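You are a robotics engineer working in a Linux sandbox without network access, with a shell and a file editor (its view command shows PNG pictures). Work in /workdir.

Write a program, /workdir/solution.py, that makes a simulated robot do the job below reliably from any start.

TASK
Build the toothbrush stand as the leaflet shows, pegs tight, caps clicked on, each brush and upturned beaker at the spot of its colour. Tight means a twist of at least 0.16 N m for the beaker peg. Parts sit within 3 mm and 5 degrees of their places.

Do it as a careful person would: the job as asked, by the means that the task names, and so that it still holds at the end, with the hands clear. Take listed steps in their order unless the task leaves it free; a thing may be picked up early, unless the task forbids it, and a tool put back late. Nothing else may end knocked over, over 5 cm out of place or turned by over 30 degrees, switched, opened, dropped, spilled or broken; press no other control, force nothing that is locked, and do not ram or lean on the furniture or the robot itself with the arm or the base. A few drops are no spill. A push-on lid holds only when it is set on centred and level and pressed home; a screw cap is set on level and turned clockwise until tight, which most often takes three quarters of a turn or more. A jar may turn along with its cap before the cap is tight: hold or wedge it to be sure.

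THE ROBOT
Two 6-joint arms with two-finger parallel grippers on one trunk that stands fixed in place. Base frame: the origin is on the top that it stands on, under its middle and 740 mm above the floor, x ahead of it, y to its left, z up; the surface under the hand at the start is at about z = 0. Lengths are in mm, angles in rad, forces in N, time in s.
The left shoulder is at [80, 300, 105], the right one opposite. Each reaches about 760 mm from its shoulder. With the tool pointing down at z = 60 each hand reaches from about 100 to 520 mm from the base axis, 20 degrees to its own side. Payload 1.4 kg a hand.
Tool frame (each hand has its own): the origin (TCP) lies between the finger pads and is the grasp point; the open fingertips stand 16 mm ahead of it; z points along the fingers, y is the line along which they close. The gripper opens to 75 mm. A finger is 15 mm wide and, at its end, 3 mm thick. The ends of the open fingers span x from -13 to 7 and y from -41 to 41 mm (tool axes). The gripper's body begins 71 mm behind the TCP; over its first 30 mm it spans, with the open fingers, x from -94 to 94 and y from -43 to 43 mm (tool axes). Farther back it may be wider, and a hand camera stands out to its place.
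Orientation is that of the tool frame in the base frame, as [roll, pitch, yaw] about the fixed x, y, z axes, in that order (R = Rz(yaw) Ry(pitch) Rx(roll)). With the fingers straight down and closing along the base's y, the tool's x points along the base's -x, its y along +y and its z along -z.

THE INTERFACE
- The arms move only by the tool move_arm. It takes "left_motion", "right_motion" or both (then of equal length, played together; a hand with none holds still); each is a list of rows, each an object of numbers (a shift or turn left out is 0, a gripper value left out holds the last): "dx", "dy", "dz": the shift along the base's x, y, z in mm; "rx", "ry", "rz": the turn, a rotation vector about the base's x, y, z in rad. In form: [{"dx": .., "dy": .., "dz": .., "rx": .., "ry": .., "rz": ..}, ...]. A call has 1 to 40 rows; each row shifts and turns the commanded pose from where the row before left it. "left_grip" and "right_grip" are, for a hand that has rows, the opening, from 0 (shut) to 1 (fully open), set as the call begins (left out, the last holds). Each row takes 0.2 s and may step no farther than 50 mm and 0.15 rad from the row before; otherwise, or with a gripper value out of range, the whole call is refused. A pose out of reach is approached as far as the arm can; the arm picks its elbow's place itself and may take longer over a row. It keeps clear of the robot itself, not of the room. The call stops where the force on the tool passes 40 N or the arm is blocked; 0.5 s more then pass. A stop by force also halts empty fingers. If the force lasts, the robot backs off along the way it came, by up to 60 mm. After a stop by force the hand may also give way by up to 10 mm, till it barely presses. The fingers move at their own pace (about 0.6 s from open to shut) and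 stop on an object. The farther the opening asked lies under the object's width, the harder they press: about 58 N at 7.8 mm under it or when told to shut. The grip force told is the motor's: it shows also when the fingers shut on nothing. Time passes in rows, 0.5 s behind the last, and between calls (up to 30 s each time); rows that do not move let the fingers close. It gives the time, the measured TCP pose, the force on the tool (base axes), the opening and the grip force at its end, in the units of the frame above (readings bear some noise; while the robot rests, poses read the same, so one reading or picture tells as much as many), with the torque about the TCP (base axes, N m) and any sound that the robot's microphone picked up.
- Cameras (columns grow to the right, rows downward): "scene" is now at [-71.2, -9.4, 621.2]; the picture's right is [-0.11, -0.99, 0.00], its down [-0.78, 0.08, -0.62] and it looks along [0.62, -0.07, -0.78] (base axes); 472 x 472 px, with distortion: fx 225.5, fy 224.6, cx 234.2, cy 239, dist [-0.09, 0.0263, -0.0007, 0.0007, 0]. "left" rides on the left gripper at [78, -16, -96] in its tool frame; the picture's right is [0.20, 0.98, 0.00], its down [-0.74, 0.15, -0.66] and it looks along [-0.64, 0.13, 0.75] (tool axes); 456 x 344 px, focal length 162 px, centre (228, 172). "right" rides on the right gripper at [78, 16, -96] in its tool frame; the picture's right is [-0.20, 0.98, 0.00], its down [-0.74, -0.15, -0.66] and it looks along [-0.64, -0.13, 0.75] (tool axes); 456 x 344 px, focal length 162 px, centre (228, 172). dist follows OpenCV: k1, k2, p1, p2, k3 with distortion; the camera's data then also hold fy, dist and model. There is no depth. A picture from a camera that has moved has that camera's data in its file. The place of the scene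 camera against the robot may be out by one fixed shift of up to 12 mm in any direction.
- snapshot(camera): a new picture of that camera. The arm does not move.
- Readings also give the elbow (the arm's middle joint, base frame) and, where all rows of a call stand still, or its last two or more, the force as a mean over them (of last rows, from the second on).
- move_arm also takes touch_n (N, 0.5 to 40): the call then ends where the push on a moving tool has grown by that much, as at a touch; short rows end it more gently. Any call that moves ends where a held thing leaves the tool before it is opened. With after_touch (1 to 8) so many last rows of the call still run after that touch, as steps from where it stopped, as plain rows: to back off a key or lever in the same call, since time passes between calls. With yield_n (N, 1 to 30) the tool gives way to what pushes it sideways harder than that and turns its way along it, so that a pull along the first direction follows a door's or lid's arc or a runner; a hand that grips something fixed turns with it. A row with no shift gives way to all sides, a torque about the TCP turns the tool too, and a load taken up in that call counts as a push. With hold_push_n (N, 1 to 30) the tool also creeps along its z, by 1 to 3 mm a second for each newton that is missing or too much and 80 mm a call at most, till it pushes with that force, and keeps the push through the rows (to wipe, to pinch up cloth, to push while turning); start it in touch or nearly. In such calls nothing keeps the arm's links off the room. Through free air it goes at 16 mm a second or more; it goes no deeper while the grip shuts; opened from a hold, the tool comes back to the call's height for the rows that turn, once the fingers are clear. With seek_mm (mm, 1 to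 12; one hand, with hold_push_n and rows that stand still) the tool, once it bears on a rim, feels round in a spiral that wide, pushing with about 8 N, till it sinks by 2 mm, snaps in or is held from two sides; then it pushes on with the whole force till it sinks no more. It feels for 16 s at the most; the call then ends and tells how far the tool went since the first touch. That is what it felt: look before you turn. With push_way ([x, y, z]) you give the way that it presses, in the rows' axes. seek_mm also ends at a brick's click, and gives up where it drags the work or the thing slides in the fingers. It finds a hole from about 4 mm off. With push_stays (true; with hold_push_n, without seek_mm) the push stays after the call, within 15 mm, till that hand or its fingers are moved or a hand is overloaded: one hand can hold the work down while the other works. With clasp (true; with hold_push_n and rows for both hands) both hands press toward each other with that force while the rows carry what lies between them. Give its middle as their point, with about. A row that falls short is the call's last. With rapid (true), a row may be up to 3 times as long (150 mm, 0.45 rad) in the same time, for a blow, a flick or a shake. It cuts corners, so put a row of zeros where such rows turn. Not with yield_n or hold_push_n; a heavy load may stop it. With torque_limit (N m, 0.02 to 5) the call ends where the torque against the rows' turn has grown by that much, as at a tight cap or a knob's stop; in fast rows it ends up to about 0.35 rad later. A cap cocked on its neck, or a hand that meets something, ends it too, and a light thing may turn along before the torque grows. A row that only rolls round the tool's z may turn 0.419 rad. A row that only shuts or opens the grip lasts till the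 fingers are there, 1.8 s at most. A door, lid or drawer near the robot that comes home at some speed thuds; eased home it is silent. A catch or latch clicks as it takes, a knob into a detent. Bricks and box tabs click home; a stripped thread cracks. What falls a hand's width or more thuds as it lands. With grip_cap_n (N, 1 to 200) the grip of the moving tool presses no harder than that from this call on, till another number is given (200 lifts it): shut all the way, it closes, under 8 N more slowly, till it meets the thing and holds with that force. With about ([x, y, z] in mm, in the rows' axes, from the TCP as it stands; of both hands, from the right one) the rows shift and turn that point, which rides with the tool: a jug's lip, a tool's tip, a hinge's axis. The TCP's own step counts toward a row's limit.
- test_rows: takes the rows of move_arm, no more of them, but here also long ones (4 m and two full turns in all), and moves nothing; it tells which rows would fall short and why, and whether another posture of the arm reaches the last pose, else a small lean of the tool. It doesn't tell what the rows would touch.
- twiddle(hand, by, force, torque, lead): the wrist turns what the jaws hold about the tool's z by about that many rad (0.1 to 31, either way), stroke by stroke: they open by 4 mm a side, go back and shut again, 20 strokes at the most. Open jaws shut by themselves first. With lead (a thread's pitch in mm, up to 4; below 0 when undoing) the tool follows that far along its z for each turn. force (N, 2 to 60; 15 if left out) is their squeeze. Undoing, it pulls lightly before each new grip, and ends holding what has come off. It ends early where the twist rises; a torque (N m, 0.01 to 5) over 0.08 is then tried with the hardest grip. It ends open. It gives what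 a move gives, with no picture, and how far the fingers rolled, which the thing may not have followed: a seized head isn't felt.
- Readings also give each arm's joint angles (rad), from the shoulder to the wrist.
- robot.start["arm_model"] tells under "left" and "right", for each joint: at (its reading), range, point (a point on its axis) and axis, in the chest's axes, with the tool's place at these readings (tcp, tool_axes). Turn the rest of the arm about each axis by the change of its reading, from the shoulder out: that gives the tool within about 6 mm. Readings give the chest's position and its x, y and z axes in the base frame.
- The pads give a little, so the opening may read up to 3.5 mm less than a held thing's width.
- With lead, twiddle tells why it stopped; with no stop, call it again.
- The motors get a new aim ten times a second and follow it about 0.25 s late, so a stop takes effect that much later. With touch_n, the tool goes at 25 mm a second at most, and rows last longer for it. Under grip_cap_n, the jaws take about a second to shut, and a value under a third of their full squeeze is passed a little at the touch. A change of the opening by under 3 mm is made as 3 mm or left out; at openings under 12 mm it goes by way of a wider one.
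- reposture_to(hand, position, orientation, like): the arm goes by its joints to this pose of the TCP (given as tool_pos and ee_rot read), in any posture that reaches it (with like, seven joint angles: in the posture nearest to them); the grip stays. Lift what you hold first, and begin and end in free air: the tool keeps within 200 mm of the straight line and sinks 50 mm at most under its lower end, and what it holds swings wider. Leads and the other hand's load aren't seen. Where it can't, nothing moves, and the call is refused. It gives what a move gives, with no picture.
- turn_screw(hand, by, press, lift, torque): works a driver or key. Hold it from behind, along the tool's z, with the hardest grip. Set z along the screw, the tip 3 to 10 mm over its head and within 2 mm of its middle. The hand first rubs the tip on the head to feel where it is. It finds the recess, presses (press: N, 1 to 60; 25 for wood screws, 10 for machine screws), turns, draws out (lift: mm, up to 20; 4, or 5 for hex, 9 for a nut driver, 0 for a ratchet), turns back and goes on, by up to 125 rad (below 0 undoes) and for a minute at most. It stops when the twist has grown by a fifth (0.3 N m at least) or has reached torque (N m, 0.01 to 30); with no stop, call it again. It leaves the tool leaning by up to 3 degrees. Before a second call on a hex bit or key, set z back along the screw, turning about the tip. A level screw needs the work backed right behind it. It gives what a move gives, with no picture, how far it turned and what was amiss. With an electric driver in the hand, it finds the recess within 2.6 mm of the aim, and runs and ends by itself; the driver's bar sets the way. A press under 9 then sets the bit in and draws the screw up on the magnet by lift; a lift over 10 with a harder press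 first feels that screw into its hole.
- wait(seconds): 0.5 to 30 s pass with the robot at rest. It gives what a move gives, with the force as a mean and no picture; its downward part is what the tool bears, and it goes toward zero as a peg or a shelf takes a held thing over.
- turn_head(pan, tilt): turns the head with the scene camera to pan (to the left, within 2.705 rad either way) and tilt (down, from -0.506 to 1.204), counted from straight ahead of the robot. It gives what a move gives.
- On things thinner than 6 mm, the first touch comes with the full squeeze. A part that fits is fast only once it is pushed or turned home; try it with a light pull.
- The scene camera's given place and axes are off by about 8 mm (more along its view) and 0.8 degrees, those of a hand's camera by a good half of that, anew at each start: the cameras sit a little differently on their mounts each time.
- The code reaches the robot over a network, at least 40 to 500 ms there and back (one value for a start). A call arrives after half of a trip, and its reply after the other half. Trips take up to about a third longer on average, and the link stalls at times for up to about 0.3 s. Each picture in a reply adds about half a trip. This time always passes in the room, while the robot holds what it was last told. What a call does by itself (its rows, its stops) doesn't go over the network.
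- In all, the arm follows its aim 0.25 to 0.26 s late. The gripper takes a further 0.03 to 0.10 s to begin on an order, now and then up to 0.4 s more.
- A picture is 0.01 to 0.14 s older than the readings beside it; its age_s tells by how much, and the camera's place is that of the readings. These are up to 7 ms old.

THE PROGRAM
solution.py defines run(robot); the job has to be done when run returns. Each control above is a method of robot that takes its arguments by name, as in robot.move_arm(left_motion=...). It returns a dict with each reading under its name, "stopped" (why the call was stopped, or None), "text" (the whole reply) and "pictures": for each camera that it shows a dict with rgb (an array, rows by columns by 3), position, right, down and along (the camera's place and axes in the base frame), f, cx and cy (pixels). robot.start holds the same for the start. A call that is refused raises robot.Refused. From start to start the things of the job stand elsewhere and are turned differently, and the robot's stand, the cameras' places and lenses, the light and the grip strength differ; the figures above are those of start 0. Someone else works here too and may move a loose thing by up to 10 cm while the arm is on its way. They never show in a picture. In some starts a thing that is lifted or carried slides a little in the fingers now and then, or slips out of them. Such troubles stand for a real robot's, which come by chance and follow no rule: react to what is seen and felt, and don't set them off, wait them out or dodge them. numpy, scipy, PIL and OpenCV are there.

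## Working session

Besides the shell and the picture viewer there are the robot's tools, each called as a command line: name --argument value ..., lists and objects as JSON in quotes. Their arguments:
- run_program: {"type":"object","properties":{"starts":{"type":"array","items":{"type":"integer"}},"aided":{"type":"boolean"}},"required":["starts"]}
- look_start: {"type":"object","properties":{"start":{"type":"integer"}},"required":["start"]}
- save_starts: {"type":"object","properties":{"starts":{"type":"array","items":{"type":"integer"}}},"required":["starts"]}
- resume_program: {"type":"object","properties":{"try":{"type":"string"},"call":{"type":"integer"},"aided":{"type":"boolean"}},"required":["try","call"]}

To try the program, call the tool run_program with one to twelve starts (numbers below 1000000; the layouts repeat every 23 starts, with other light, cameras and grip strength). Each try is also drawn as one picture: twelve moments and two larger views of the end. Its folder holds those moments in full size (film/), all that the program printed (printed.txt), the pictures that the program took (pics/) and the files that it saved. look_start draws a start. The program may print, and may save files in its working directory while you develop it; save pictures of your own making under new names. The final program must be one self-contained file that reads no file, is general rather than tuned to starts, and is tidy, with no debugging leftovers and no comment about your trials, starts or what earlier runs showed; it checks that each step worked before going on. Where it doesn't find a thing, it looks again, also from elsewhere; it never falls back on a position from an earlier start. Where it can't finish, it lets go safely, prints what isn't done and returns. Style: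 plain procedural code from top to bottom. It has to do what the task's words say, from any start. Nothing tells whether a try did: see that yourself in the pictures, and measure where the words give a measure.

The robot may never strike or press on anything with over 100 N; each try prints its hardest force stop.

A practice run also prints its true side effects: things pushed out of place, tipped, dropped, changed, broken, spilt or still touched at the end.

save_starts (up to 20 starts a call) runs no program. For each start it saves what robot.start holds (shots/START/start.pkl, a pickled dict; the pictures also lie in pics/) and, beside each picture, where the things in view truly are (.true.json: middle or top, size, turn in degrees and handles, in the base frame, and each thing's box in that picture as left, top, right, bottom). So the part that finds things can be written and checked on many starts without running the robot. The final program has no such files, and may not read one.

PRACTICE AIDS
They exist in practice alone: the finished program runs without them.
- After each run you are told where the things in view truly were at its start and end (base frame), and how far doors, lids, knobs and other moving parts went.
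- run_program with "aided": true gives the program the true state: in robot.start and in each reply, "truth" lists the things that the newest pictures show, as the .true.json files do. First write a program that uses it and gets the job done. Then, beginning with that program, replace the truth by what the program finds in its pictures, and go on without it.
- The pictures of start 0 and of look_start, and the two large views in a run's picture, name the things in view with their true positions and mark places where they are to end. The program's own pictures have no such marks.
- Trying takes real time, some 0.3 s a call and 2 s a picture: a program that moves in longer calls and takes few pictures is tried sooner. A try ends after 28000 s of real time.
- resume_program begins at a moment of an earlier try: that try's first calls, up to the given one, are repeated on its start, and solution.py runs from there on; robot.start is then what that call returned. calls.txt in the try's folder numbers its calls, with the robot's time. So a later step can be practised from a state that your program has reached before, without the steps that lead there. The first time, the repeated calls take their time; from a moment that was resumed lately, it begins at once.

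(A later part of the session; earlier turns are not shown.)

View /workdir/v/st.png

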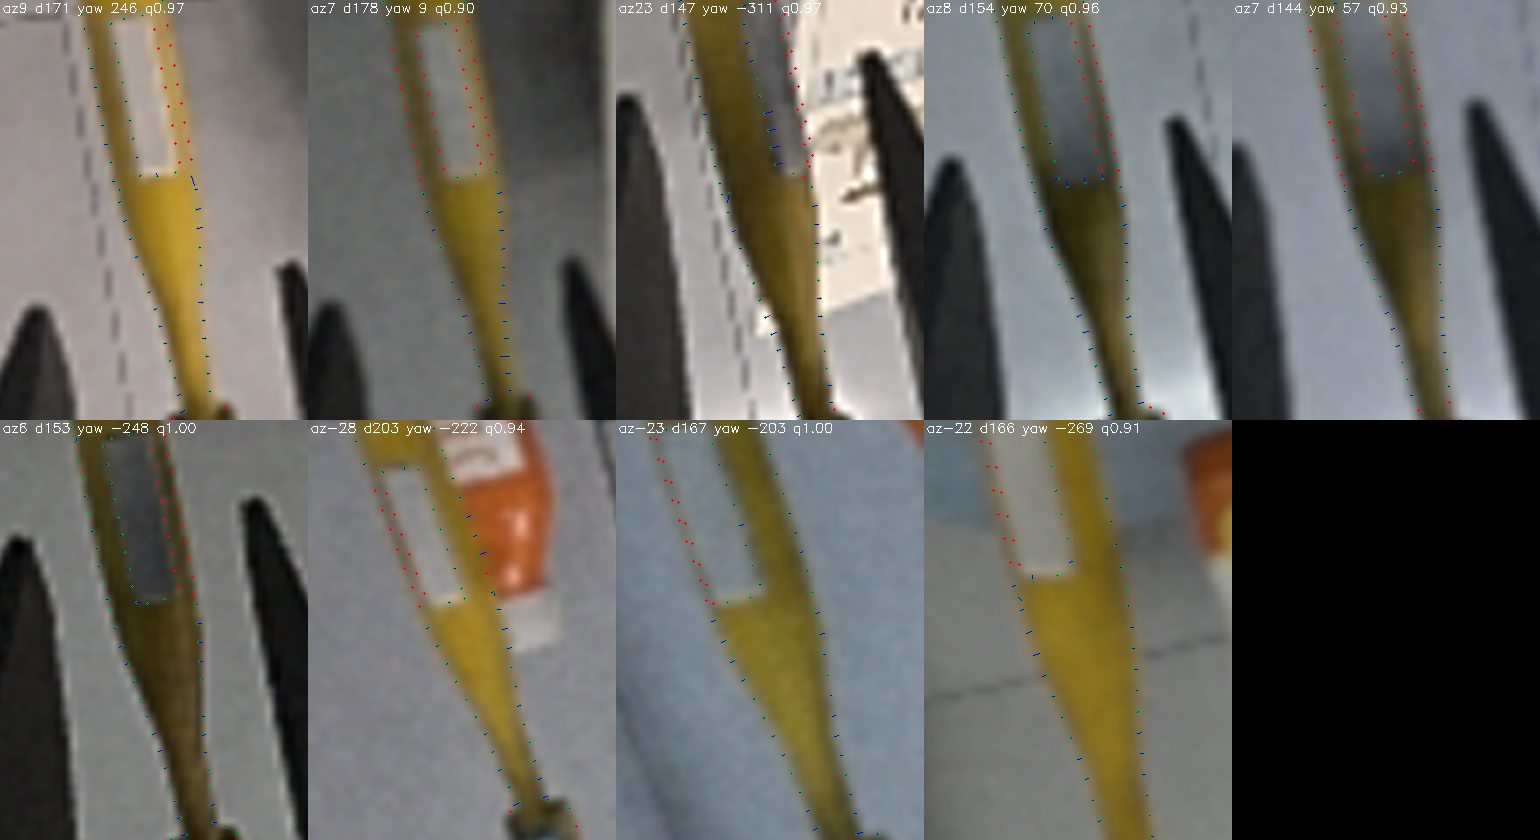

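```bash
cd /workdir/dev; export OMP_NUM_THREADS=1; cat > t50.py <<'EOF'
from t48 import *
from scipy.special import erf
V=[(v,sc,t,pose,m) for v,sc,t,pose,m in views()]
out=[]
for v,sc,t,pose,m in V:
    s=S.fit(v,sc,t,pose,np.diag([1.5,1.5,1,.015,.015,.002]))
    if not S.convincing(s): continue
    pose=s.best;eye=S.inv(pose)[:3,3];az=np.arctan2(eye[0],-eye[1])
    fr=pose@S.turn(2,az)
    u,z=np.meshgrid(np.arange(-10,10.01,.25),np.arange(92,190,1.))
    P=S.carry(fr,np.stack([u,0*u-6,z],-1).reshape(-1,3))
    px=S.pixels_of(v,P).reshape(*u.shape,2)
    others=[e for e in sc.things if e[0] is not t]
    free=((S.first_hits(others,P/P[:,2:])[0]>P[:,2])&~S.behind_arms(sc,P)).reshape(u.shape)
    out.append(dict(m=m,az=az,eye=eye,im=cv2.remap(v.rgb,px.astype(np.float32),None,cv2.INTER_LINEAR),free=free,mmpp=.25/np.linalg.norm(px[16,41]-px[16,40])))
pickle.dump(out,open('/workdir/v/t50.pkl','wb'));print(len(out))
ims=[]
for p in('red','yellow','pink','dark'):
    o=sorted([x for x in out if x['m'][0]==p],key=lambda x:x['az']);o=[o[int(i)] for i in np.linspace(0,len(o)-1,18)];row=[]
    for x in o:
        im=cv2.resize(x['im'][::-1].astype(np.uint8),(81,98*3),interpolation=cv2.INTER_LINEAR);im[:,40]=im[:,40]*.7
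        cv2.putText(im,'%d %.1f'%(np.degrees(x['az']),x['mmpp']),(2,12),0,.4,(255,255,255));row.append(im)
    ims.append(np.hstack(row))
cv2.imwrite('/workdir/v/st.png',np.vstack(ims)[...,::-1])
EOF
python t50.py
```

```text
375
```

View /workdir/v/st.png

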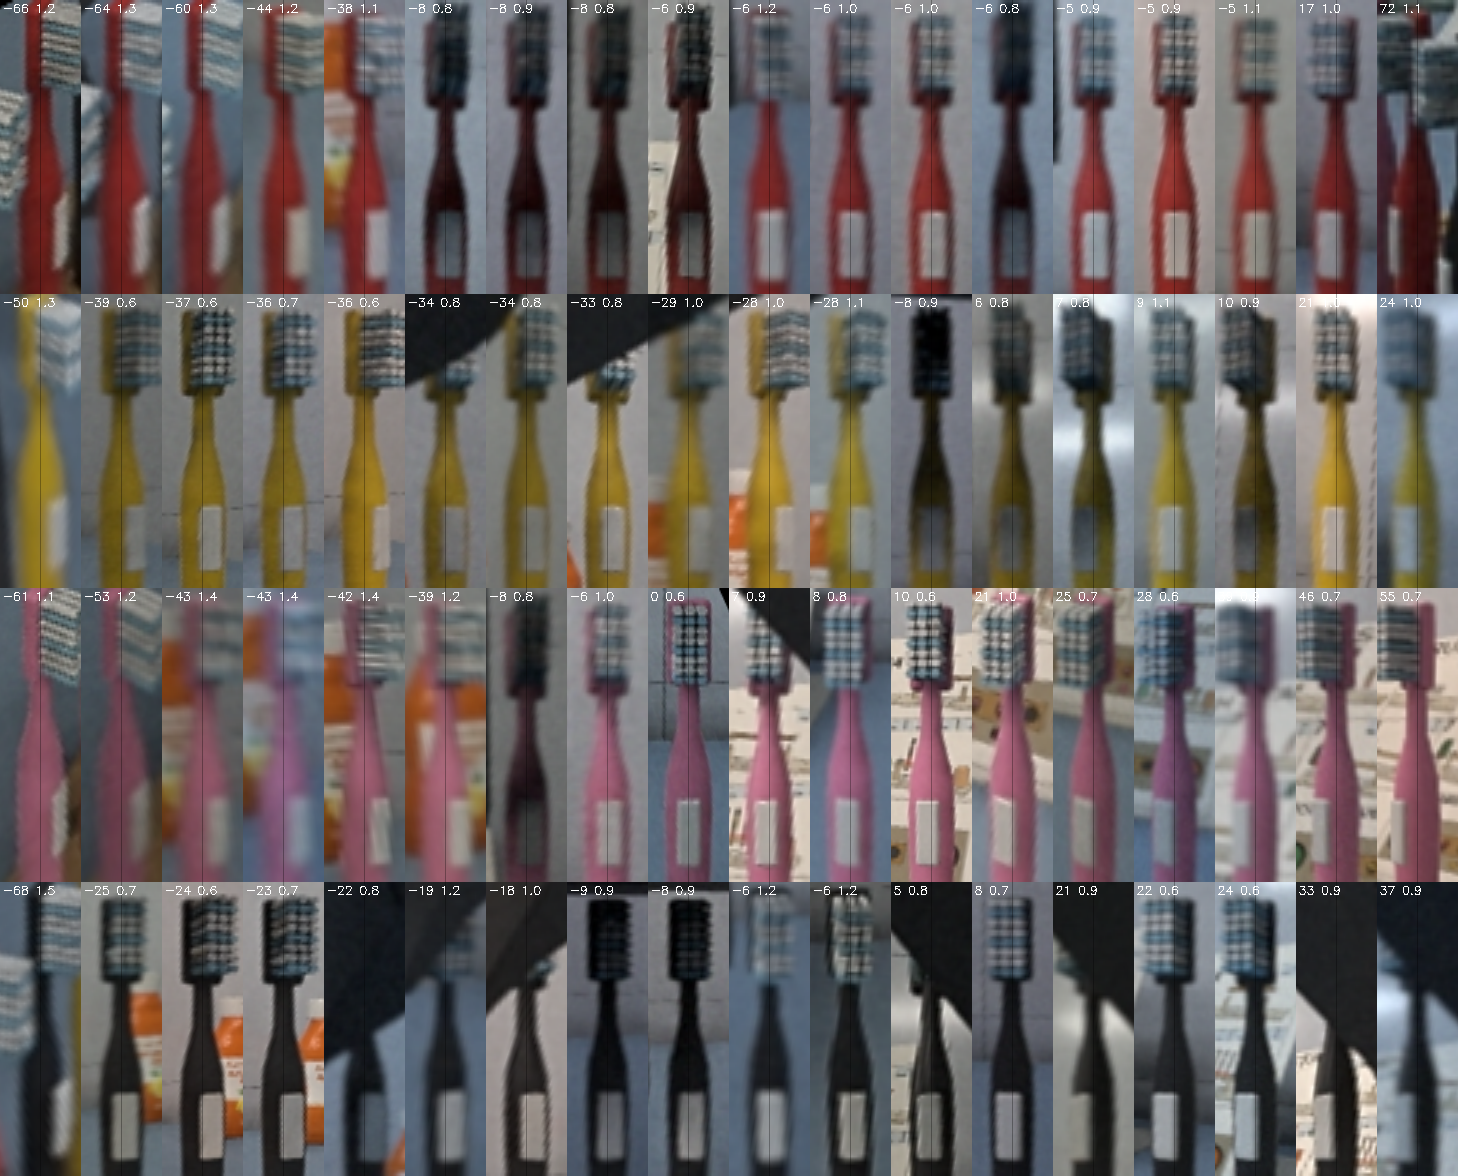

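```bash
cd /workdir; ls shots/0 shots/0/pics; python - <<'EOF'
import json,glob
for s in list(range(23)):
    f=glob.glob('shots/%d/pics/*scene*.true.json'%s)[0]
    j=json.load(open(f))
    if s==0: print(str(j)[:600])
    T=j if isinstance(j,list) else j.get('things',j)
    print(s,[(t['name'][:14],[v for k,v in t.items() if 'turn' in k]) for t in T if 'brush' in t['name'] or 'foot' in t['name'] or 'rack' in t['name']])
EOF
python - <<'EOF'
import pickle,numpy as np
o=pickle.load(open('/workdir/v/t50.pkl','rb'))
print([(x['m'][4][22:-4].replace('/st_',':'),int(np.degrees(x['az']))) for x in o if x['m'][0]=='yellow'])
EOF
```

```text
shots/0:
pics
start.pkl

shots/0/pics:
000_left.json
000_left.png
000_left.true.json
000_right.json
000_right.png
000_right.true.json
000_scene.json
000_scene.png
000_scene.true.json
{'time_s': 0.0, 'things': [{'name': 'drip dish', 'centre': [486.0, 249.0, 10.0], 'size': [140.0, 32.0, 19.0], 'yaw': 94.0, 'tilt': 0, 'foot_top_z': [0.0, 19.0], 'box': [123, 227, 164, 242]}, {'name': 'brush bridge', 'centre': [436.0, -156.0, 6.0], 'size': [204.0, 34.0, 12.0], 'yaw': 128.0, 'tilt': 0, 'foot_top_z': [0.0, 12.0], 'box': [236, 219, 282, 257]}, {'name': 'bamboo post', 'centre': [378.0, 243.0, 65.0], 'size': [19.0, 19.0, 115.0], 'yaw': -90.0, 'tilt': 0, 'foot_top_z': [7.0, 122.0], 'box': [128, 237, 144, 261]}, {'name': 'bamboo post', 'centre': [378.0, 187.0, 65.0], 'size': [19.0, 19
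0 [('brush bridge', []), ('red toothbrush', []), ('yellow toothbr', []), ('pink toothbrus', []), ('black toothbru', [])]
1 [('brush bridge', []), ('red toothbrush', []), ('yellow toothbr', []), ('pink toothbrus', []), ('black toothbru', [])]
2 [('brush bridge', []), ('red toothbrush', []), ('yellow toothbr', []), ('pink toothbrus', []), ('black toothbru', [])]
3 [('brush bridge', []), ('red toothbrush', []), ('yellow toothbr', []), ('pink toothbrus', []), ('black toothbru', [])]
4 [('brush bridge', []), ('red toothbrush', []), ('yellow toothbr', []), ('pink toothbrus', []), ('black toothbru', [])]
5 [('brush bridge', []), ('red toothbrush', []), ('yellow toothbr', []), ('pink toothbrus', []), ('black toothbru', []), ('stand foot', [])]
6 [('brush bridge', []), ('red toothbrush', []), ('yellow toothbr', []), ('pink toothbrus', []), ('black toothbru', [])]
7 [('brush bridge', []), ('red toothbrush', []), ('yellow toothbr', []), ('pink toothbrus', []), ('black toothbru', []), ('stand foot', [])]
8 [('brush bridge', []), ('red toothbrush', []), ('yellow toothbr', []), ('pink toothbrus', []), ('black toothbru', [])]
9 [('brush bridge', []), ('red toothbrush', []), ('yellow toothbr', []), ('pink toothbrus', []), ('black toothbru', [])]
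10 [('brush bridge', []), ('red toothbrush', []), ('yellow toothbr', []), ('pink toothbrus', []), ('black toothbru', [])]
11 [('brush bridge', []), ('red toothbrush', []), ('yellow toothbr', []), ('pink toothbrus', []), ('black toothbru', [])]
12 [('brush bridge', []), ('red toothbrush', []), ('yellow toothbr', []), ('pink toothbrus', []), ('black toothbru', [])]
13 [('brush bridge', []), ('red toothbrush', []), ('yellow toothbr', []), ('pink toothbrus', []), ('black toothbru', []), ('stand foot', [])]
14 [('brush bridge', []), ('red toothbrush', []), ('yellow toothbr', []), ('pink toothbrus', []), ('black toothbru', []), ('stand foot', [])]
15 [('brush bridge', []), ('red toothbrush', []), ('yellow toothbr', []), ('pink toothbrus', []), ('black toothbru', []), ('stand foot', [])]
16 [('brush bridge', []), ('red toothbrush', []), ('yellow toothbr', []), ('pink toothbrus', []), ('black toothbru', [])]
17 [('brush bridge', []), ('red toothbrush', []), ('yellow toothbr', []), ('pink toothbrus', []), ('black toothbru', [])]
18 [('brush bridge', []), ('red toothbrush', []), ('yellow toothbr', []), ('pink toothbrus', []), ('black toothbru', []), ('stand foot', [])]
19 [('brush bridge', []), ('red toothbrush', []), ('yellow toothbr', []), ('pink toothbrus', []), ('black toothbru', [])]
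20 [('brush bridge', []), ('red toothbrush', []), ('yellow toothbr', []), ('pink toothbrus', []), ('black toothbru', [])]
21 [('brush bridge', []), ('red toothbrush', []), ('yellow toothbr', []), ('pink toothbrus', []), ('black toothbru', [])]
22 [('brush bridge', []), ('red toothbrush', []), ('yellow toothbr', []), ('pink toothbrus', []), ('black toothbru', [])]
[('t110:0612', -6), ('t110:0614', -8), ('t112:0447', -28), ('t112:0449', -34), ('t112:0457', -36), ('t112:0489', 21), ('t112:0491', 21), ('t114:0612', -50), ('t116:0445', -29), ('t116:0447', -36), ('t116:0451', -39), ('t116:0497', 7), ('t116:0499', 6), ('t118:0435', -28), ('t118:0437', -33), ('t118:0443', -34), ('t118:0480', 22), ('t118:0482', 20), ('t120:0561', -34), ('t120:0632', -28), ('t120:0634', -33), ('t120:0638', -36), ('t120:0669', 9), ('t120:0671', 7), ('t111:0030', -45), ('t111:0413', -29), ('t111:0415', -36), ('t111:0419', -38), ('t111:0446', 8), ('t111:0448', 7), ('t113:0043', -33), ('t113:0442', -29), ('t113:0444', -34), ('t113:0448', -37), ('t113:0482', -6), ('t113:0484', -9), ('t115:0430', -28), ('t115:0432', -34), ('t115:0436', -36), ('t115:0467', 24), ('t115:0469', 24), ('t117:0550', -28), ('t117:0552', -34), ('t117:0556', -36), ('t117:0587', 13), ('t117:0589', 10), ('t119:0533', -30), ('t119:0535', -38), ('t119:0539', -41), ('t119:0570', 9), ('t119:0572', 7), ('t121:0609', -27), ('t121:0611', -34), ('t121:0615', -37), ('t121:0643', 9), ('t121:0645', 7)]
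```

```bash
cd /workdir; python - <<'EOF'
import json,glob
for s in list(range(30)):
    j=json.load(open('shots/%d/pics/000_scene.true.json'%s))
    print(s,[(t['name'][:6],t['yaw']) for t in j['things'] if 'toothbrush' in t['name'] or 'foot' in t['name'] or 'rack' in t['name']])
EOF
grep -E "^#4[4-9][0-9]|^move|held|reach|gap" runs/034_start112/log.txt | awk '/move brush/{f=1} f' | head -50
```

```text
0 [('red to', -90.0), ('yellow', -90.0), ('pink t', -90.0), ('black ', -90.0)]
1 [('red to', -90.0), ('yellow', -90.0), ('pink t', -90.0), ('black ', -90.0)]
2 [('red to', -90.0), ('yellow', -90.0), ('pink t', -90.0), ('black ', -90.0)]
3 [('red to', -90.0), ('yellow', -105.0), ('pink t', -90.0), ('black ', -90.0)]
4 [('red to', -90.0), ('yellow', -90.0), ('pink t', -90.0), ('black ', -90.0)]
5 [('red to', -90.0), ('yellow', -105.0), ('pink t', -90.0), ('black ', -100.0), ('stand ', -90.0)]
6 [('red to', -90.0), ('yellow', -90.0), ('pink t', -90.0), ('black ', -90.0)]
7 [('red to', -90.0), ('yellow', -105.0), ('pink t', -90.0), ('black ', -90.0), ('stand ', -90.0)]
8 [('red to', -90.0), ('yellow', -90.0), ('pink t', -90.0), ('black ', -90.0)]
9 [('red to', -135.0), ('yellow', -135.0), ('pink t', -135.0), ('black ', -135.0)]
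10 [('red to', -90.0), ('yellow', -90.0), ('pink t', -90.0), ('black ', -90.0)]
11 [('red to', -90.0), ('yellow', -90.0), ('pink t', -90.0), ('black ', -90.0)]
12 [('red to', -90.0), ('yellow', -105.0), ('pink t', -90.0), ('black ', -90.0)]
13 [('red to', -90.0), ('yellow', -90.0), ('pink t', -90.0), ('black ', -90.0), ('stand ', -90.0)]
14 [('red to', -90.0), ('yellow', -90.0), ('pink t', -90.0), ('black ', -90.0), ('stand ', -90.0)]
15 [('red to', -135.0), ('yellow', -135.0), ('pink t', -135.0), ('black ', -135.0), ('stand ', -135.0)]
16 [('red to', -97.0), ('yellow', -90.0), ('pink t', -90.0), ('black ', -105.0)]
17 [('red to', -90.0), ('yellow', -90.0), ('pink t', -90.0), ('black ', -90.0)]
18 [('red to', -90.0), ('yellow', -90.0), ('pink t', -90.0), ('black ', -90.0), ('stand ', -90.0)]
19 [('red to', -90.0), ('yellow', -90.0), ('pink t', -90.0), ('black ', -90.0)]
20 [('red to', -90.0), ('yellow', -90.0), ('pink t', -90.0), ('black ', -90.0)]
21 [('red to', -90.0), ('yellow', -90.0), ('pink t', -90.0), ('black ', -90.0)]
22 [('red to', -135.0), ('yellow', -135.0), ('pink t', -135.0), ('black ', -135.0)]
23 [('red to', -90.0), ('yellow', -80.0), ('pink t', -90.0), ('black ', -90.0)]
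24 [('red to', -90.0), ('yellow', -90.0), ('pink t', -90.0), ('black ', -90.0)]
25 [('red to', -90.0), ('yellow', -90.0), ('pink t', -90.0), ('black ', -90.0)]
26 [('red to', -90.0), ('yellow', -135.0), ('pink t', -90.0), ('black ', -90.0)]
27 [('red to', -90.0), ('yellow', -90.0), ('pink t', -90.0), ('black ', -90.0)]
28 [('red to', -90.0), ('yellow', -90.0), ('pink t', -90.0), ('black ', -90.0), ('stand ', -90.0)]
29 [('red to', -90.0), ('yellow', -90.0), ('pink t', -90.0), ('black ', -75.0)]
move brush red right tilt 68 cost 10.6 [255. -56.  18.] t=1021
#447  look right rack9/3 brus9/1 brus9/1 brus9/0 brus9/1
#449  look right rack9/2 brus8/1 brus9/1 brus9/1 brus10/2
    reach [-3.4 -1.2 -0.3]
    reach [-2.8  0.3  0.1]
    reach [0.2 0.8 0.6]
    gap 10.9 53.0
#457  look right leaf9/0 rack9/1 brus9/2 brus9/0 brus8/1 brus8/1
    held [ 2.342 -0.005  0.526 -0.008 -0.001  0.008] 10.9
#459  look right leaf9/2 brid9/1 brus8/1 brus7/2
    held [ 2.337 -0.042  0.356 -0.009  0.002  0.009] 10.9
#462  look left foot9/1 brid9/0 hold9/0 post8/0 post7/0 brus9/1 dish10/0 beak9/0 beak8/0 cap9/0
#463  look right leaf9/1 brid10/0 brus8/2 brus8/0 cap9/0
    held [ 2.091 -0.106  0.647 -0.011 -0.008  0.007] 10.9
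#466  look left foot9/1 brid9/1 hold9/0 post8/0 brus9/2 dish9/0 beak9/1 cap10/1
#467  look right foot10/0 leaf8/1 brid7/2 post9/0 post9/1 brus8/1 brus10/1 dish9/0 beak10/2 cap6/1 cap9/1
    held [ 1.728 -0.169  0.842 -0.012 -0.007  0.007] 10.9
#471  look left foot9/1 brid9/0 hold9/0 post8/0 brus7/1 dish9/2 beak9/0 cap10/0
#472  look right foot10/1 leaf8/1 brid9/2 post9/1 post9/1 brus8/1 dish9/2 beak9/2 cap8/3 cap8/0
    held [ 1.581 -0.144  0.72  -0.013 -0.006  0.006] 10.9
#474  look left foot9/1 brid9/0 hold9/0 post8/0 brus7/1 dish9/2 beak9/0 cap10/1
#475  look right foot10/1 leaf8/1 brid9/3 post10/1 post9/1 brus8/1 dish9/1 beak9/1 cap8/1 cap7/0
    held [ 1.6   -0.138  0.677 -0.014 -0.004  0.006] 10.9
#477    shifted dish [-0.97  0.98 -0.02  0.01 -0.    0.  ]
#478  look right foot9/0 leaf8/1 brid10/3 post10/1 post9/0 brus7/1 dish9/1 beak9/1 cap9/1 cap9/1
    held [ 1.489 -0.142  0.667 -0.014 -0.004  0.006] 10.9
#482  look left foot9/0 brid10/0 hold9/0 post8/0 brus8/0 dish9/0 beak9/1 cap9/1
#483  look right foot7/1 brid7/4 post9/1 post9/0 brus9/1 brus9/1 brus10/1 dish10/1 beak10/1 beak10/0 cap9/3 cap7/0
#485  look scene leaf9/1 rack!5/0 hold9/0 brus!3/0 brus7/0 brus7/0 beak9/0
move brush yellow right tilt 68 cost 9.5 [255. -92.  18.] t=1101
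#489  look right rack6/3 brus9/1 brus8/0 brus9/0
#491  look right rack6/2 brus9/2 brus9/1 brus8/1
    reach [2.2 1.7 0.7]
    reach [-2.7 -0.6 -1.6]
    reach [-0.4  0.5 -0.7]
    gap 10.6 53.0
#499  look right brus9/2 brus8/1 brus8/0
    held [-0.266  0.074 -0.803 -0.012  0.005  0.004] 10.6
    held [-0.104  0.027 -0.832 -0.017  0.008  0.004] 10.6
    held [-0.238 -0.128  0.725 -0.018  0.     0.003] 10.6
    held [-0.298 -0.146  0.909 -0.016 -0.002  0.004] 10.6
    held [-0.32  -0.16   1.026 -0.014 -0.002  0.005] 10.6
    held [-0.352 -0.163  1.218 -0.011  0.     0.007] 10.6
    held [-0.425 -0.183  1.405 -0.005  0.004  0.01 ] 10.6
    held [-0.43  -0.188  1.443 -0.001  0.004  0.012] 10.6
move brush dark right tilt 30 cost 7.7 [ 256. -164.   18.] t=1188
    reach [ 0.2 -1.1  0.5]
    gap 10.9 53.0
    held [ 0.4   -0.003  0.068 -0.005  0.003 -0.001] 10.9
    held [ 0.694 -0.011  0.196 -0.007  0.008 -0.003] 10.9
```

save_starts --starts '[110,111,112,113,114,115,116,117,118,119,120,121]'

```text
shots/110: start.pkl, pics/000_scene.true.json, pics/000_right.true.json, pics/000_left.true.json
shots/111: start.pkl, pics/000_scene.true.json, pics/000_right.true.json, pics/000_left.true.json
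shots/112: start.pkl, pics/000_scene.true.json, pics/000_right.true.json, pics/000_left.true.json
shots/113: start.pkl, pics/000_scene.true.json, pics/000_right.true.json, pics/000_left.true.json
shots/114: start.pkl, pics/000_scene.true.json, pics/000_right.true.json, pics/000_left.true.json
shots/115: start.pkl, pics/000_scene.true.json, pics/000_right.true.json, pics/000_left.true.json
shots/116: start.pkl, pics/000_scene.true.json, pics/000_right.true.json, pics/000_left.true.json
shots/117: start.pkl, pics/000_scene.true.json, pics/000_right.true.json, pics/000_left.true.json
shots/118: start.pkl, pics/000_scene.true.json, pics/000_right.true.json, pics/000_left.true.json
shots/119: start.pkl, pics/000_scene.true.json, pics/000_right.true.json, pics/000_left.true.json
shots/120: start.pkl, pics/000_scene.true.json, pics/000_right.true.json, pics/000_left.true.json
shots/121: start.pkl, pics/000_scene.true.json, pics/000_right.true.json, pics/000_left.true.json
```

```bash
cd /workdir/dev; export OMP_NUM_THREADS=1; python - <<'EOF'
import json,glob
for s in [3,26,5,16,29]+list(range(110,122)):
    for f in sorted(glob.glob('../shots/%d/pics/000_*.true.json'%s)):
        j=json.load(open(f))
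        b=[(t['name'][:3],t['yaw'],t['size'][:2],t['tilt']) for t in j['things'] if 'toothbrush' in t['name']]
        if b and 'scene' in f: print(s,b)
EOF
python - <<'EOF'
from t48 import *
R={}
for v,sc,t,pose,m in views():
    y,sd=yaw_of(v,sc,t,pose)
    if y is not None and sd<90: R.setdefault((m[4][23:26],m[0]),[]).append('%s:%.0f'%(m[4][-7:-4],y))
for k in sorted(R): print(k,' '.join(R[k]))
EOF
```

```text
3 [('red', -90.0, [12.0, 18.0], 0), ('yel', -105.0, [12.0, 18.0], 3), ('pin', -90.0, [12.0, 18.0], 0), ('bla', -90.0, [12.0, 18.0], 0)]
26 [('red', -90.0, [12.0, 18.0], 0), ('yel', -135.0, [12.0, 18.0], 4), ('pin', -90.0, [12.0, 18.0], 0), ('bla', -90.0, [12.0, 18.0], 0)]
5 [('red', -90.0, [12.0, 18.0], 0), ('yel', -105.0, [12.0, 18.0], 2), ('pin', -90.0, [12.0, 18.0], 0), ('bla', -100.0, [12.0, 18.0], 3)]
16 [('red', -97.0, [12.0, 18.0], 2), ('yel', -90.0, [12.0, 18.0], 0), ('pin', -90.0, [12.0, 18.0], 0), ('bla', -105.0, [12.0, 18.0], 4)]
29 [('red', -90.0, [12.0, 18.0], 0), ('yel', -90.0, [12.0, 18.0], 0), ('pin', -90.0, [12.0, 18.0], 0), ('bla', -75.0, [12.0, 18.0], 3)]
110 [('red', -90.0, [12.0, 18.0], 0), ('yel', -96.0, [12.0, 18.0], 3), ('pin', -90.0, [12.0, 18.0], 0), ('bla', -90.0, [12.0, 18.0], 0)]
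111 [('red', -90.0, [12.0, 18.0], 0), ('yel', -90.0, [12.0, 18.0], 0), ('pin', -90.0, [12.0, 18.0], 0), ('bla', -90.0, [12.0, 18.0], 0)]
112 [('red', -90.0, [12.0, 18.0], 0), ('yel', -75.0, [12.0, 18.0], 3), ('pin', -90.0, [12.0, 18.0], 0), ('bla', -90.0, [12.0, 18.0], 0)]
113 [('red', -90.0, [12.0, 18.0], 0), ('yel', -108.0, [12.0, 18.0], 2), ('pin', -90.0, [12.0, 18.0], 0), ('bla', -90.0, [12.0, 18.0], 0)]
114 [('red', -135.0, [12.0, 18.0], 0), ('yel', -135.0, [12.0, 18.0], 0), ('pin', -135.0, [12.0, 18.0], 0), ('bla', -135.0, [12.0, 18.0], 0)]
115 [('red', -90.0, [12.0, 18.0], 0), ('yel', -90.0, [12.0, 18.0], 0), ('pin', -90.0, [12.0, 18.0], 0), ('bla', -90.0, [12.0, 18.0], 0)]
116 [('red', -90.0, [12.0, 18.0], 0), ('yel', -90.0, [12.0, 18.0], 0), ('pin', -90.0, [12.0, 18.0], 0), ('bla', -90.0, [12.0, 18.0], 0)]
117 [('red', -90.0, [12.0, 18.0], 0), ('yel', -105.0, [12.0, 18.0], 2), ('pin', -90.0, [12.0, 18.0], 0), ('bla', -90.0, [12.0, 18.0], 0)]
118 [('red', -90.0, [12.0, 18.0], 0), ('yel', -110.0, [12.0, 18.0], 3), ('pin', -90.0, [12.0, 18.0], 0), ('bla', -90.0, [12.0, 18.0], 0)]
119 [('red', -90.0, [12.0, 18.0], 0), ('yel', -106.0, [12.0, 18.0], 3), ('pin', -90.0, [12.0, 18.0], 0), ('bla', -90.0, [12.0, 18.0], 0)]
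120 [('red', -90.0, [12.0, 18.0], 0), ('yel', -90.0, [12.0, 18.0], 0), ('pin', -90.0, [12.0, 18.0], 0), ('bla', -90.0, [12.0, 18.0], 0)]
121 [('red', -90.0, [12.0, 18.0], 0), ('yel', -106.0, [12.0, 18.0], 3), ('pin', -90.0, [12.0, 18.0], 0), ('bla', -105.0, [12.0, 18.0], 4)]
('110', 'dark') 612:13 614:-4 618:3 657:-49 659:-2 665:-20 699:-20 701:11
('110', 'pink') 028:21 365:-22 367:-21 546:3 550:1 612:-57 618:-100 657:-25 659:-33 665:-10 699:7 701:-47 705:-29 789:-6 791:-1
('110', 'red') 365:-38 367:-48 612:-12 614:-31 618:1 657:-54 659:-74
('111', 'dark') 030:-71 413:-47 415:15 419:-10 446:6 448:-10 452:25 493:-35 495:19
('111', 'pink') 413:27 415:-5 419:24 493:-26 495:-50 499:-27 532:2 534:98
('111', 'red') 415:8
('111', 'yellow') 030:-56 413:-4 415:12 419:-36 448:40
('112', 'dark') 447:5 449:28 457:5 489:19 499:55 532:7 534:40
('112', 'pink') 410:-1 447:-18 449:-42 457:-0 532:0 534:-60 538:-28 565:18 567:34
('112', 'red') 447:-16 449:32
('112', 'yellow') 489:246 491:303
('113', 'dark') 442:4 444:12 448:-18 482:-2 484:-3 488:34 518:-17 520:34
('113', 'pink') 035:41 043:33 421:-11 425:-9 442:-30 444:-62 448:-19 482:-69 518:-30 520:-72 524:-47 554:78 556:52
('113', 'red') 421:-78 425:-57 442:-14 444:26
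('113', 'yellow') 043:-266 442:-294 444:-237 448:-273 482:-333 484:-249
('114', 'pink') 421:-63 425:-91 497:38
('114', 'yellow') 612:-31
('115', 'dark') 430:-43 432:12 436:-25 473:58 500:6 502:-6
('115', 'pink') 028:-51 430:-30 432:-23 436:-8 500:-3 502:-63 506:-40 544:-38 546:-52
('115', 'yellow') 430:-32 436:-16 467:-74 469:59
('116', 'dark') 445:-41 447:14 451:-25 497:25 499:-6 503:37 530:-23 532:21
('116', 'pink') 202:-63 424:14 428:-25 445:-24 447:-34 451:-4 530:1 532:-65 536:-47 585:-43 587:10
('116', 'red') 445:-49 447:-53
('116', 'yellow') 445:-10 499:48
('117', 'dark') 550:-40 552:18 556:-25 587:-7 589:-9 593:31 620:-23 622:23
('117', 'pink') 550:-7 552:2 556:-13 620:-29 622:-56 626:-63 653:-13 655:5
('117', 'red') 550:-52 552:6
('117', 'yellow') 550:-222 552:-178 556:-202 587:-298 589:-211
('118', 'dark') 435:9 437:17 443:-18 480:-7 486:-50 596:-19 598:53
('118', 'pink') 034:37 411:8 415:25 435:-54 437:-45 443:-14 596:-37 598:-86 602:-63 629:12 631:66
('118', 'red') 034:-23 435:-17 437:3
('118', 'yellow') 435:-282 437:-262 443:-299
('119', 'dark') 533:-31 535:19 539:-19 570:22 572:-7 576:49 606:-30 608:37
('119', 'pink') 034:-22 503:-25 507:-35 533:-32 535:-31 539:-1 606:-8 608:-52 612:-34 668:10 670:24
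('119', 'red') 533:-39 535:-12
('119', 'yellow') 533:-241 535:-202 539:-221 570:-318 572:-193
('120', 'dark') 632:-52 634:17 638:-24 669:0 671:-19 675:44 708:-9 710:41
('120', 'pink') 605:-39 609:-17 632:-30 634:-46 638:-21 708:-10 710:-53 714:-42 749:11 751:-3
('120', 'red') 605:-12 632:-50 634:-21
('120', 'yellow') 561:-4 632:3 638:20 669:-27 671:70
('121', 'dark') 609:-250 611:-230 615:-247 649:-230 679:-248 681:-237
('121', 'pink') 344:-55 609:-13 611:33 615:-20 679:-3 681:-47 685:-22 718:-16 720:-1
('121', 'red') 609:-64 611:-54
('121', 'yellow') 609:-259 611:-235 615:-270 643:-319 645:-176
```

```bash
cd /workdir/dev; export OMP_NUM_THREADS=1; cat > t51.py <<'EOF'
from t48 import *
import json
def truth(f,paint):
    s=int(f[23:26]);j=json.load(open('/workdir/shots/%d/pics/000_scene.true.json'%s))
    y=[t['yaw'] for t in j['things'] if t['name']==paint.replace('dark','black')+' toothbrush'][0]
    return np.radians(y+(135 if s==114 else 90))
V=[(v,sc,t,pose@S.turn(2,truth(m[4],m[0])),m) for v,sc,t,pose,m in views()]
V=[(v,sc,t,pose,(m[0],m[1]-np.degrees(truth(m[4],m[0])))+m[2:]) for v,sc,t,pose,m in V]
cone,box,faint=S.cone,S.box,S.faint
def model(lx=-.22,ly=-5.95,lw=5.55,lt=.7,head=1,hy=.65,hw=10.5,ht=2.6,d=11.4,by=-6.5,bw=10,bt=11):
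    return [cone(0, 0, 3.4, 97, d, d, "smooth"), cone(0, 0, 0.8, 3.4, 8.6, d, "smooth"),
         faint(cone(0, 0, 97, 119.9, d, d, "smooth")), cone(0, 0, 119.9, 156.1, d, 3.5, "smooth"),
         faint(box(0, hy, 156.1, 185, hw, ht, "smooth" if head else "blind")), box(0, by, 157, 183, bw, bt, "blind"),
         faint(box(lx, ly, 97.4, 118.6, lw, lt, "mark"))]
def ev(full=False,**k):
    M=model(**k);R=[]
    for v,sc,t,pose,m in V:
        t.solids=M;R.append((m,)+yaw_of(v,sc,t,pose))
    if full: table(R)
    y=np.array([r[1] for r in R if r[1] is not None and r[2]<90])
    print(k,'n',len(y),'mean %.0f rms %.1f mad %.1f'%(y.mean(),np.sqrt((y**2).mean()),1.48*np.median(abs(y))),flush=True)
    return R
if __name__=='__main__':
    for a in sys.argv[1:]: ev(**eval('dict(%s)'%a))
EOF
(python t51.py full=1 lx=0 lx=-.4 head=0,full=1 head=0,lx=0 > ../v/o1.txt & python t51.py lw=5.2 lw=5.9 ly=-5.6 ly=-6.3 lt=1.4,ly=-5.6 d=11 d=11.8 > ../v/o2.txt; wait); cat ../v/o1.txt ../v/o2.txt
```

```text
n 271 of 375 rms 37 mean -7 mad 37 sd 57
red     |   3  -51+- 45 |   3  -38+- 16 |  19  -17+- 38 |   1  -12+-  0 |   2  -11+- 19 |              
yellow  |   2  -47+- 24 |   9   -4+- 24 |  15   50+- 20 |   7   37+- 33 |   8   50+- 58 |   2  -42+-  2
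pink    |  12  -22+- 26 |   3  -22+-  1 |  29   10+- 26 |  41  -19+- 19 |  32  -48+- 22 |              
dark    |               |  21   -0+- 27 |  33    1+- 36 |   8    3+-  5 |  20   17+- 36 |   1   25+-  0
  d 0 160 111 median 2 rms 38 sd 46
  d 160 200 96 median -17 rms 37 sd 58
  d 200 400 64 median -12 rms 35 sd 61
{} n 271 mean -7 rms 37.3 mad 36.6
{'lx': 0} n 273 mean -39 rms 52.8 mad 62.7
{'lx': -0.4} n 270 mean 20 rms 42.6 mad 39.8
n 268 of 374 rms 38 mean -7 mad 38 sd 57
red     |               |   3  -35+- 16 |  19  -32+- 32 |   1   -9+-  0 |   2  -13+- 38 |              
yellow  |   2  -42+- 28 |  10    2+- 14 |  15   47+- 21 |   7   39+- 39 |   8   51+- 56 |   2  -43+-  3
pink    |  11  -28+- 36 |   3  -35+- 22 |  29    8+- 20 |  41  -13+- 26 |  32  -50+- 13 |              
dark    |               |  21   -3+- 25 |  33    6+- 29 |   8   12+- 14 |  20   15+- 37 |   1   25+-  0
  d 0 160 111 median 4 rms 38 sd 46
  d 160 200 97 median -15 rms 38 sd 58
  d 200 400 60 median -12 rms 35 sd 59
{'head': 0} n 268 mean -7 rms 37.5 mad 38.2
{'head': 0, 'lx': 0} n 269 mean -41 rms 54.1 mad 64.6
{'lw': 5.2} n 275 mean -9 rms 41.9 mad 38.6
{'lw': 5.9} n 266 mean -7 rms 44.3 mad 42.9
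{'ly': -5.6} n 265 mean -7 rms 45.0 mad 46.3
{'ly': -6.3} n 277 mean -8 rms 40.1 mad 36.7
{'lt': 1.4, 'ly': -5.6} n 258 mean -4 rms 57.0 mad 58.7
{'d': 11} n 272 mean -6 rms 38.2 mad 38.7
{'d': 11.8} n 270 mean -7 rms 37.8 mad 37.4
```

```bash
cd /workdir/dev; export OMP_NUM_THREADS=1; cat > t52.py <<'EOF'
from t51 import *
out=[]
for v,sc,t,pose,m in V:
    if abs(truth(m[4],m[0]))>0.01: continue
    s=S.fit(v,sc,t,pose,np.diag([1.5,1.5,1,.015,.015,.2]))
    if not S.convincing(s): continue
    yaw=S.untwist(S.inv(pose)@s.best)[5]
    pose=s.best@S.turn(2,-yaw);eye=S.inv(pose)[:3,3];az=np.arctan2(eye[0],-eye[1])
    fr=pose@S.turn(2,az)
    u,z=np.meshgrid(np.arange(-10,10.01,.25),np.arange(100,116.1,.5))
    P=S.carry(fr,np.stack([u,0*u-4,z],-1).reshape(-1,3))
    px=S.pixels_of(v,P).reshape(*u.shape,2)
    others=[e for e in sc.things if e[0] is not t]
    free=((S.first_hits(others,P/P[:,2:])[0]>P[:,2])&~S.behind_arms(sc,P)).reshape(u.shape)
    if not free[:,16:-16].all() or px.min()<2 or (px[...,0]>453).any(): continue
    n=S.unit((px[-1,40]-px[0,40])[::-1]*[1,-1])
    out.append(dict(m=m,az=az,eye=eye,yaw=yaw,sd=np.sqrt(S.inv(s.weight.T@s.weight)[5,5]),im=cv2.remap(v.rgb,px.astype(np.float32),None,cv2.INTER_CUBIC),mmpp=.25/abs(n@(px[16,41]-px[16,40]))))
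pickle.dump(out,open('/workdir/v/t52.pkl','wb'));print(len(out))
EOF
python t52.py
cat > t53.py <<'EOF'
import pickle,numpy as np,sys
from scipy.special import ndtr
O=[o for o in pickle.load(open('/workdir/v/t52.pkl','rb')) if abs(o['az'])<.75 and o['sd']<.09]
u=np.arange(-10,10.01,.25)
def est(o,g=1.,lw=5.55,ly=6.3,r=5.7,lim=7.5,tie=.02,cs=.15,sig=(.5,.7,.9),chan=slice(0,3),grad=0):
    P=((o['im']/255).clip(0)**g).mean(0)[:,chan];P=P/P[20:-20].mean();D=np.hypot(*o['eye'][:2]);k=abs(u)<=lim;uu=u[k];P=P[k]
    th=o['az']+o['yaw']*0+np.arange(-.25,.251,.01);c=np.arange(-.4,.41,.05)
    best=None
    x=np.array([-lw/2,lw/2,-lw/2,lw/2]);y=np.array([ly,ly,5,5])
    U=x*np.cos(th)[:,None]-y*np.sin(th)[:,None];W=x*np.sin(th)[:,None]+y*np.cos(th)[:,None];U=U*(D-4)/(D-W)
    e=np.c_[0*th-r*(D-4)/D,U.min(1),U.max(1),0*th+r*(D-4)/D];e[:,0]=np.minimum(e[:,0],e[:,1]);e[:,3]=np.maximum(e[:,3],e[:,2])
    res=[]
    for s in sig:
        st=ndtr((uu[:,None]-e[:,None,None,:]-c[None,:,None,None])/(s*o['mmpp']))
        B=-np.diff(np.concatenate([1+0*st[...,:1],st,0*st[...,:1]],-1),axis=-1)
        R=np.array([[0,1,0,-1,0.]])*np.sqrt(tie*len(uu))
        A=np.swapaxes(B,-1,-2)@B+R.T@R+1e-6*np.eye(5);b=np.swapaxes(B,-1,-2)@P
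        res.append((P**2).sum()-(b*np.linalg.solve(A,b)).sum((-1,-2)))
    res=np.array(res);E=res/res.min()*6+(c/cs)**2/2;w=np.exp(-(E-E.min()));w=w.sum((0,2));w/=w.sum()
    return o['az']-w@th
def ev(**k):
    y=np.array([est(o,**k) for o in O])*1e3 if k.get('g',1) else np.array([o['yaw'] for o in O])*1e3
    P=np.array([o['m'][0] for o in O]);az=np.array([o['az'] for o in O])
    print(k,'n',len(y),'mean %.0f sd %.1f slope %.0f'%(y.mean(),y.std(),np.polyfit(az,y,1)[0]),' '.join('%s %.0f+-%.0f'%(p,y[P==p].mean(),y[P==p].std()) for p in('red','yellow','pink','dark')),flush=True);return y
if __name__=='__main__':
    for a in sys.argv[1:]: ev(**eval('dict(%s)'%a))
EOF
python t53.py g=0 g=1 g=2.2 g=1,cs=.03 g=1,cs=1 g=1,tie=.2 g=1,tie=.002 g=1,lim=6.5 g=1,lim=9 "g=1,chan=slice(1,2)" "g=1,chan=slice(2,3)"
```

```text
330
{'g': 0} n 223 mean -11 sd 32.8 slope -10 red -25+-27 yellow 3+-36 pink -18+-34 dark -0+-27
{'g': 1} n 223 mean -59 sd 36.8 slope -16 red -53+-27 yellow -42+-37 pink -75+-37 dark -42+-29
{'g': 2.2} n 223 mean -66 sd 48.7 slope -93 red -48+-37 yellow -23+-57 pink -91+-48 dark -47+-30
{'g': 1, 'cs': 0.03} n 223 mean -50 sd 33.7 slope -24 red -40+-30 yellow -38+-37 pink -62+-35 dark -38+-26
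{'g': 1, 'cs': 1} n 223 mean -65 sd 42.6 slope -14 red -60+-31 yellow -45+-40 pink -85+-42 dark -43+-33
{'g': 1, 'tie': 0.2} n 223 mean -67 sd 43.8 slope -29 red -53+-29 yellow -52+-37 pink -96+-39 dark -35+-24
{'g': 1, 'tie': 0.002} n 223 mean -53 sd 40.8 slope 9 red -53+-30 yellow -34+-45 pink -57+-40 dark -52+-43
{'g': 1, 'lim': 6.5} n 223 mean -59 sd 36.8 slope -18 red -52+-27 yellow -42+-38 pink -76+-37 dark -43+-28
{'g': 1, 'lim': 9} n 223 mean -58 sd 36.6 slope -18 red -52+-27 yellow -41+-38 pink -74+-37 dark -41+-28
{'g': 1, 'chan': slice(1, 2, None)} n 223 mean -56 sd 34.6 slope -10 red -50+-27 yellow -53+-57 pink -68+-31 dark -42+-29
{'g': 1, 'chan': slice(2, 3, None)} n 223 mean -62 sd 40.0 slope -22 red -49+-28 yellow -43+-37 pink -84+-39 dark -41+-28
```

```bash
cd /workdir/dev; export OMP_NUM_THREADS=1; cat > t54.py <<'EOF'
from t53 import *
import cv2
a=ev(g=0);b=ev(g=1,cs=.1,chan=slice(1,2));print('corr',np.corrcoef(a,b)[0,1],((a+b)/2).std())
az=np.array([o['az'] for o in O]);el=np.array([o['m'][2] for o in O]);d=np.array([o['m'][3] for o in O]);mm=np.array([o['mmpp'] for o in O])
for name,x,edges in(('el',el,[-30,-15,-5,5,15,30,60]),('az',np.degrees(az),[-45,-30,-15,-3,3,15,30,45]),('mmpp',mm,[0,.65,.8,.95,1.1,1.3,2])):
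    for lo,hi in zip(edges,edges[1:]):
        k=(x>lo)&(x<=hi)
        if k.sum(): print(name,lo,hi,k.sum(),'edge %.0f+-%.0f  prof %.0f+-%.0f'%(a[k].mean(),a[k].std(),b[k].mean(),b[k].std()))
k=[i for i in np.argsort(mm) if abs(az[i])<.2][:24];ims=[]
for i in k:
    im=cv2.resize(O[i]['im'].clip(0,255).astype(np.uint8)[::-1],(243,150));im[:,121]=0;cv2.putText(im,'az%.1f e%.0f p%.0f el%d'%(np.degrees(az[i]),a[i],b[i],el[i]),(2,12),0,.45,(255,255,255));ims.append(im)
cv2.imwrite('/workdir/v/st.png',np.vstack([np.hstack(ims[i:i+6]) for i in range(0,24,6)])[...,::-1])
EOF
python t54.py
```

```text
{'g': 0} n 223 mean -11 sd 32.8 slope -10 red -25+-27 yellow 3+-36 pink -18+-34 dark -0+-27
{'g': 1, 'cs': 0.1, 'chan': slice(1, 2, None)} n 223 mean -52 sd 32.3 slope -10 red -47+-26 yellow -51+-54 pink -62+-30 dark -41+-27
corr 0.6754358096193608 29.81283623052057
el -30 -15 48 edge 2+-36  prof -41+-39
el -15 -5 53 edge -17+-28  prof -62+-34
el -5 5 29 edge -3+-30  prof -45+-29
el 5 15 18 edge -21+-28  prof -54+-29
el 15 30 30 edge -15+-41  prof -49+-23
el 30 60 45 edge -16+-26  prof -59+-25
az -45 -30 12 edge -29+-27  prof -48+-47
az -30 -15 36 edge -10+-23  prof -52+-24
az -15 -3 65 edge -2+-32  prof -44+-27
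az -3 3 2 edge 38+-1  prof -17+-26
az 3 15 46 edge -8+-31  prof -64+-35
az 15 30 55 edge -23+-33  prof -55+-33
az 30 45 7 edge -11+-54  prof -45+-36
mmpp 0 0.65 20 edge -19+-37  prof -56+-29
mmpp 0.65 0.8 53 edge -19+-33  prof -55+-28
mmpp 0.8 0.95 64 edge 6+-32  prof -36+-31
mmpp 0.95 1.1 61 edge -17+-25  prof -67+-30
mmpp 1.1 1.3 20 edge -14+-27  prof -50+-24
mmpp 1.3 2 5 edge -13+-44  prof -53+-50
```

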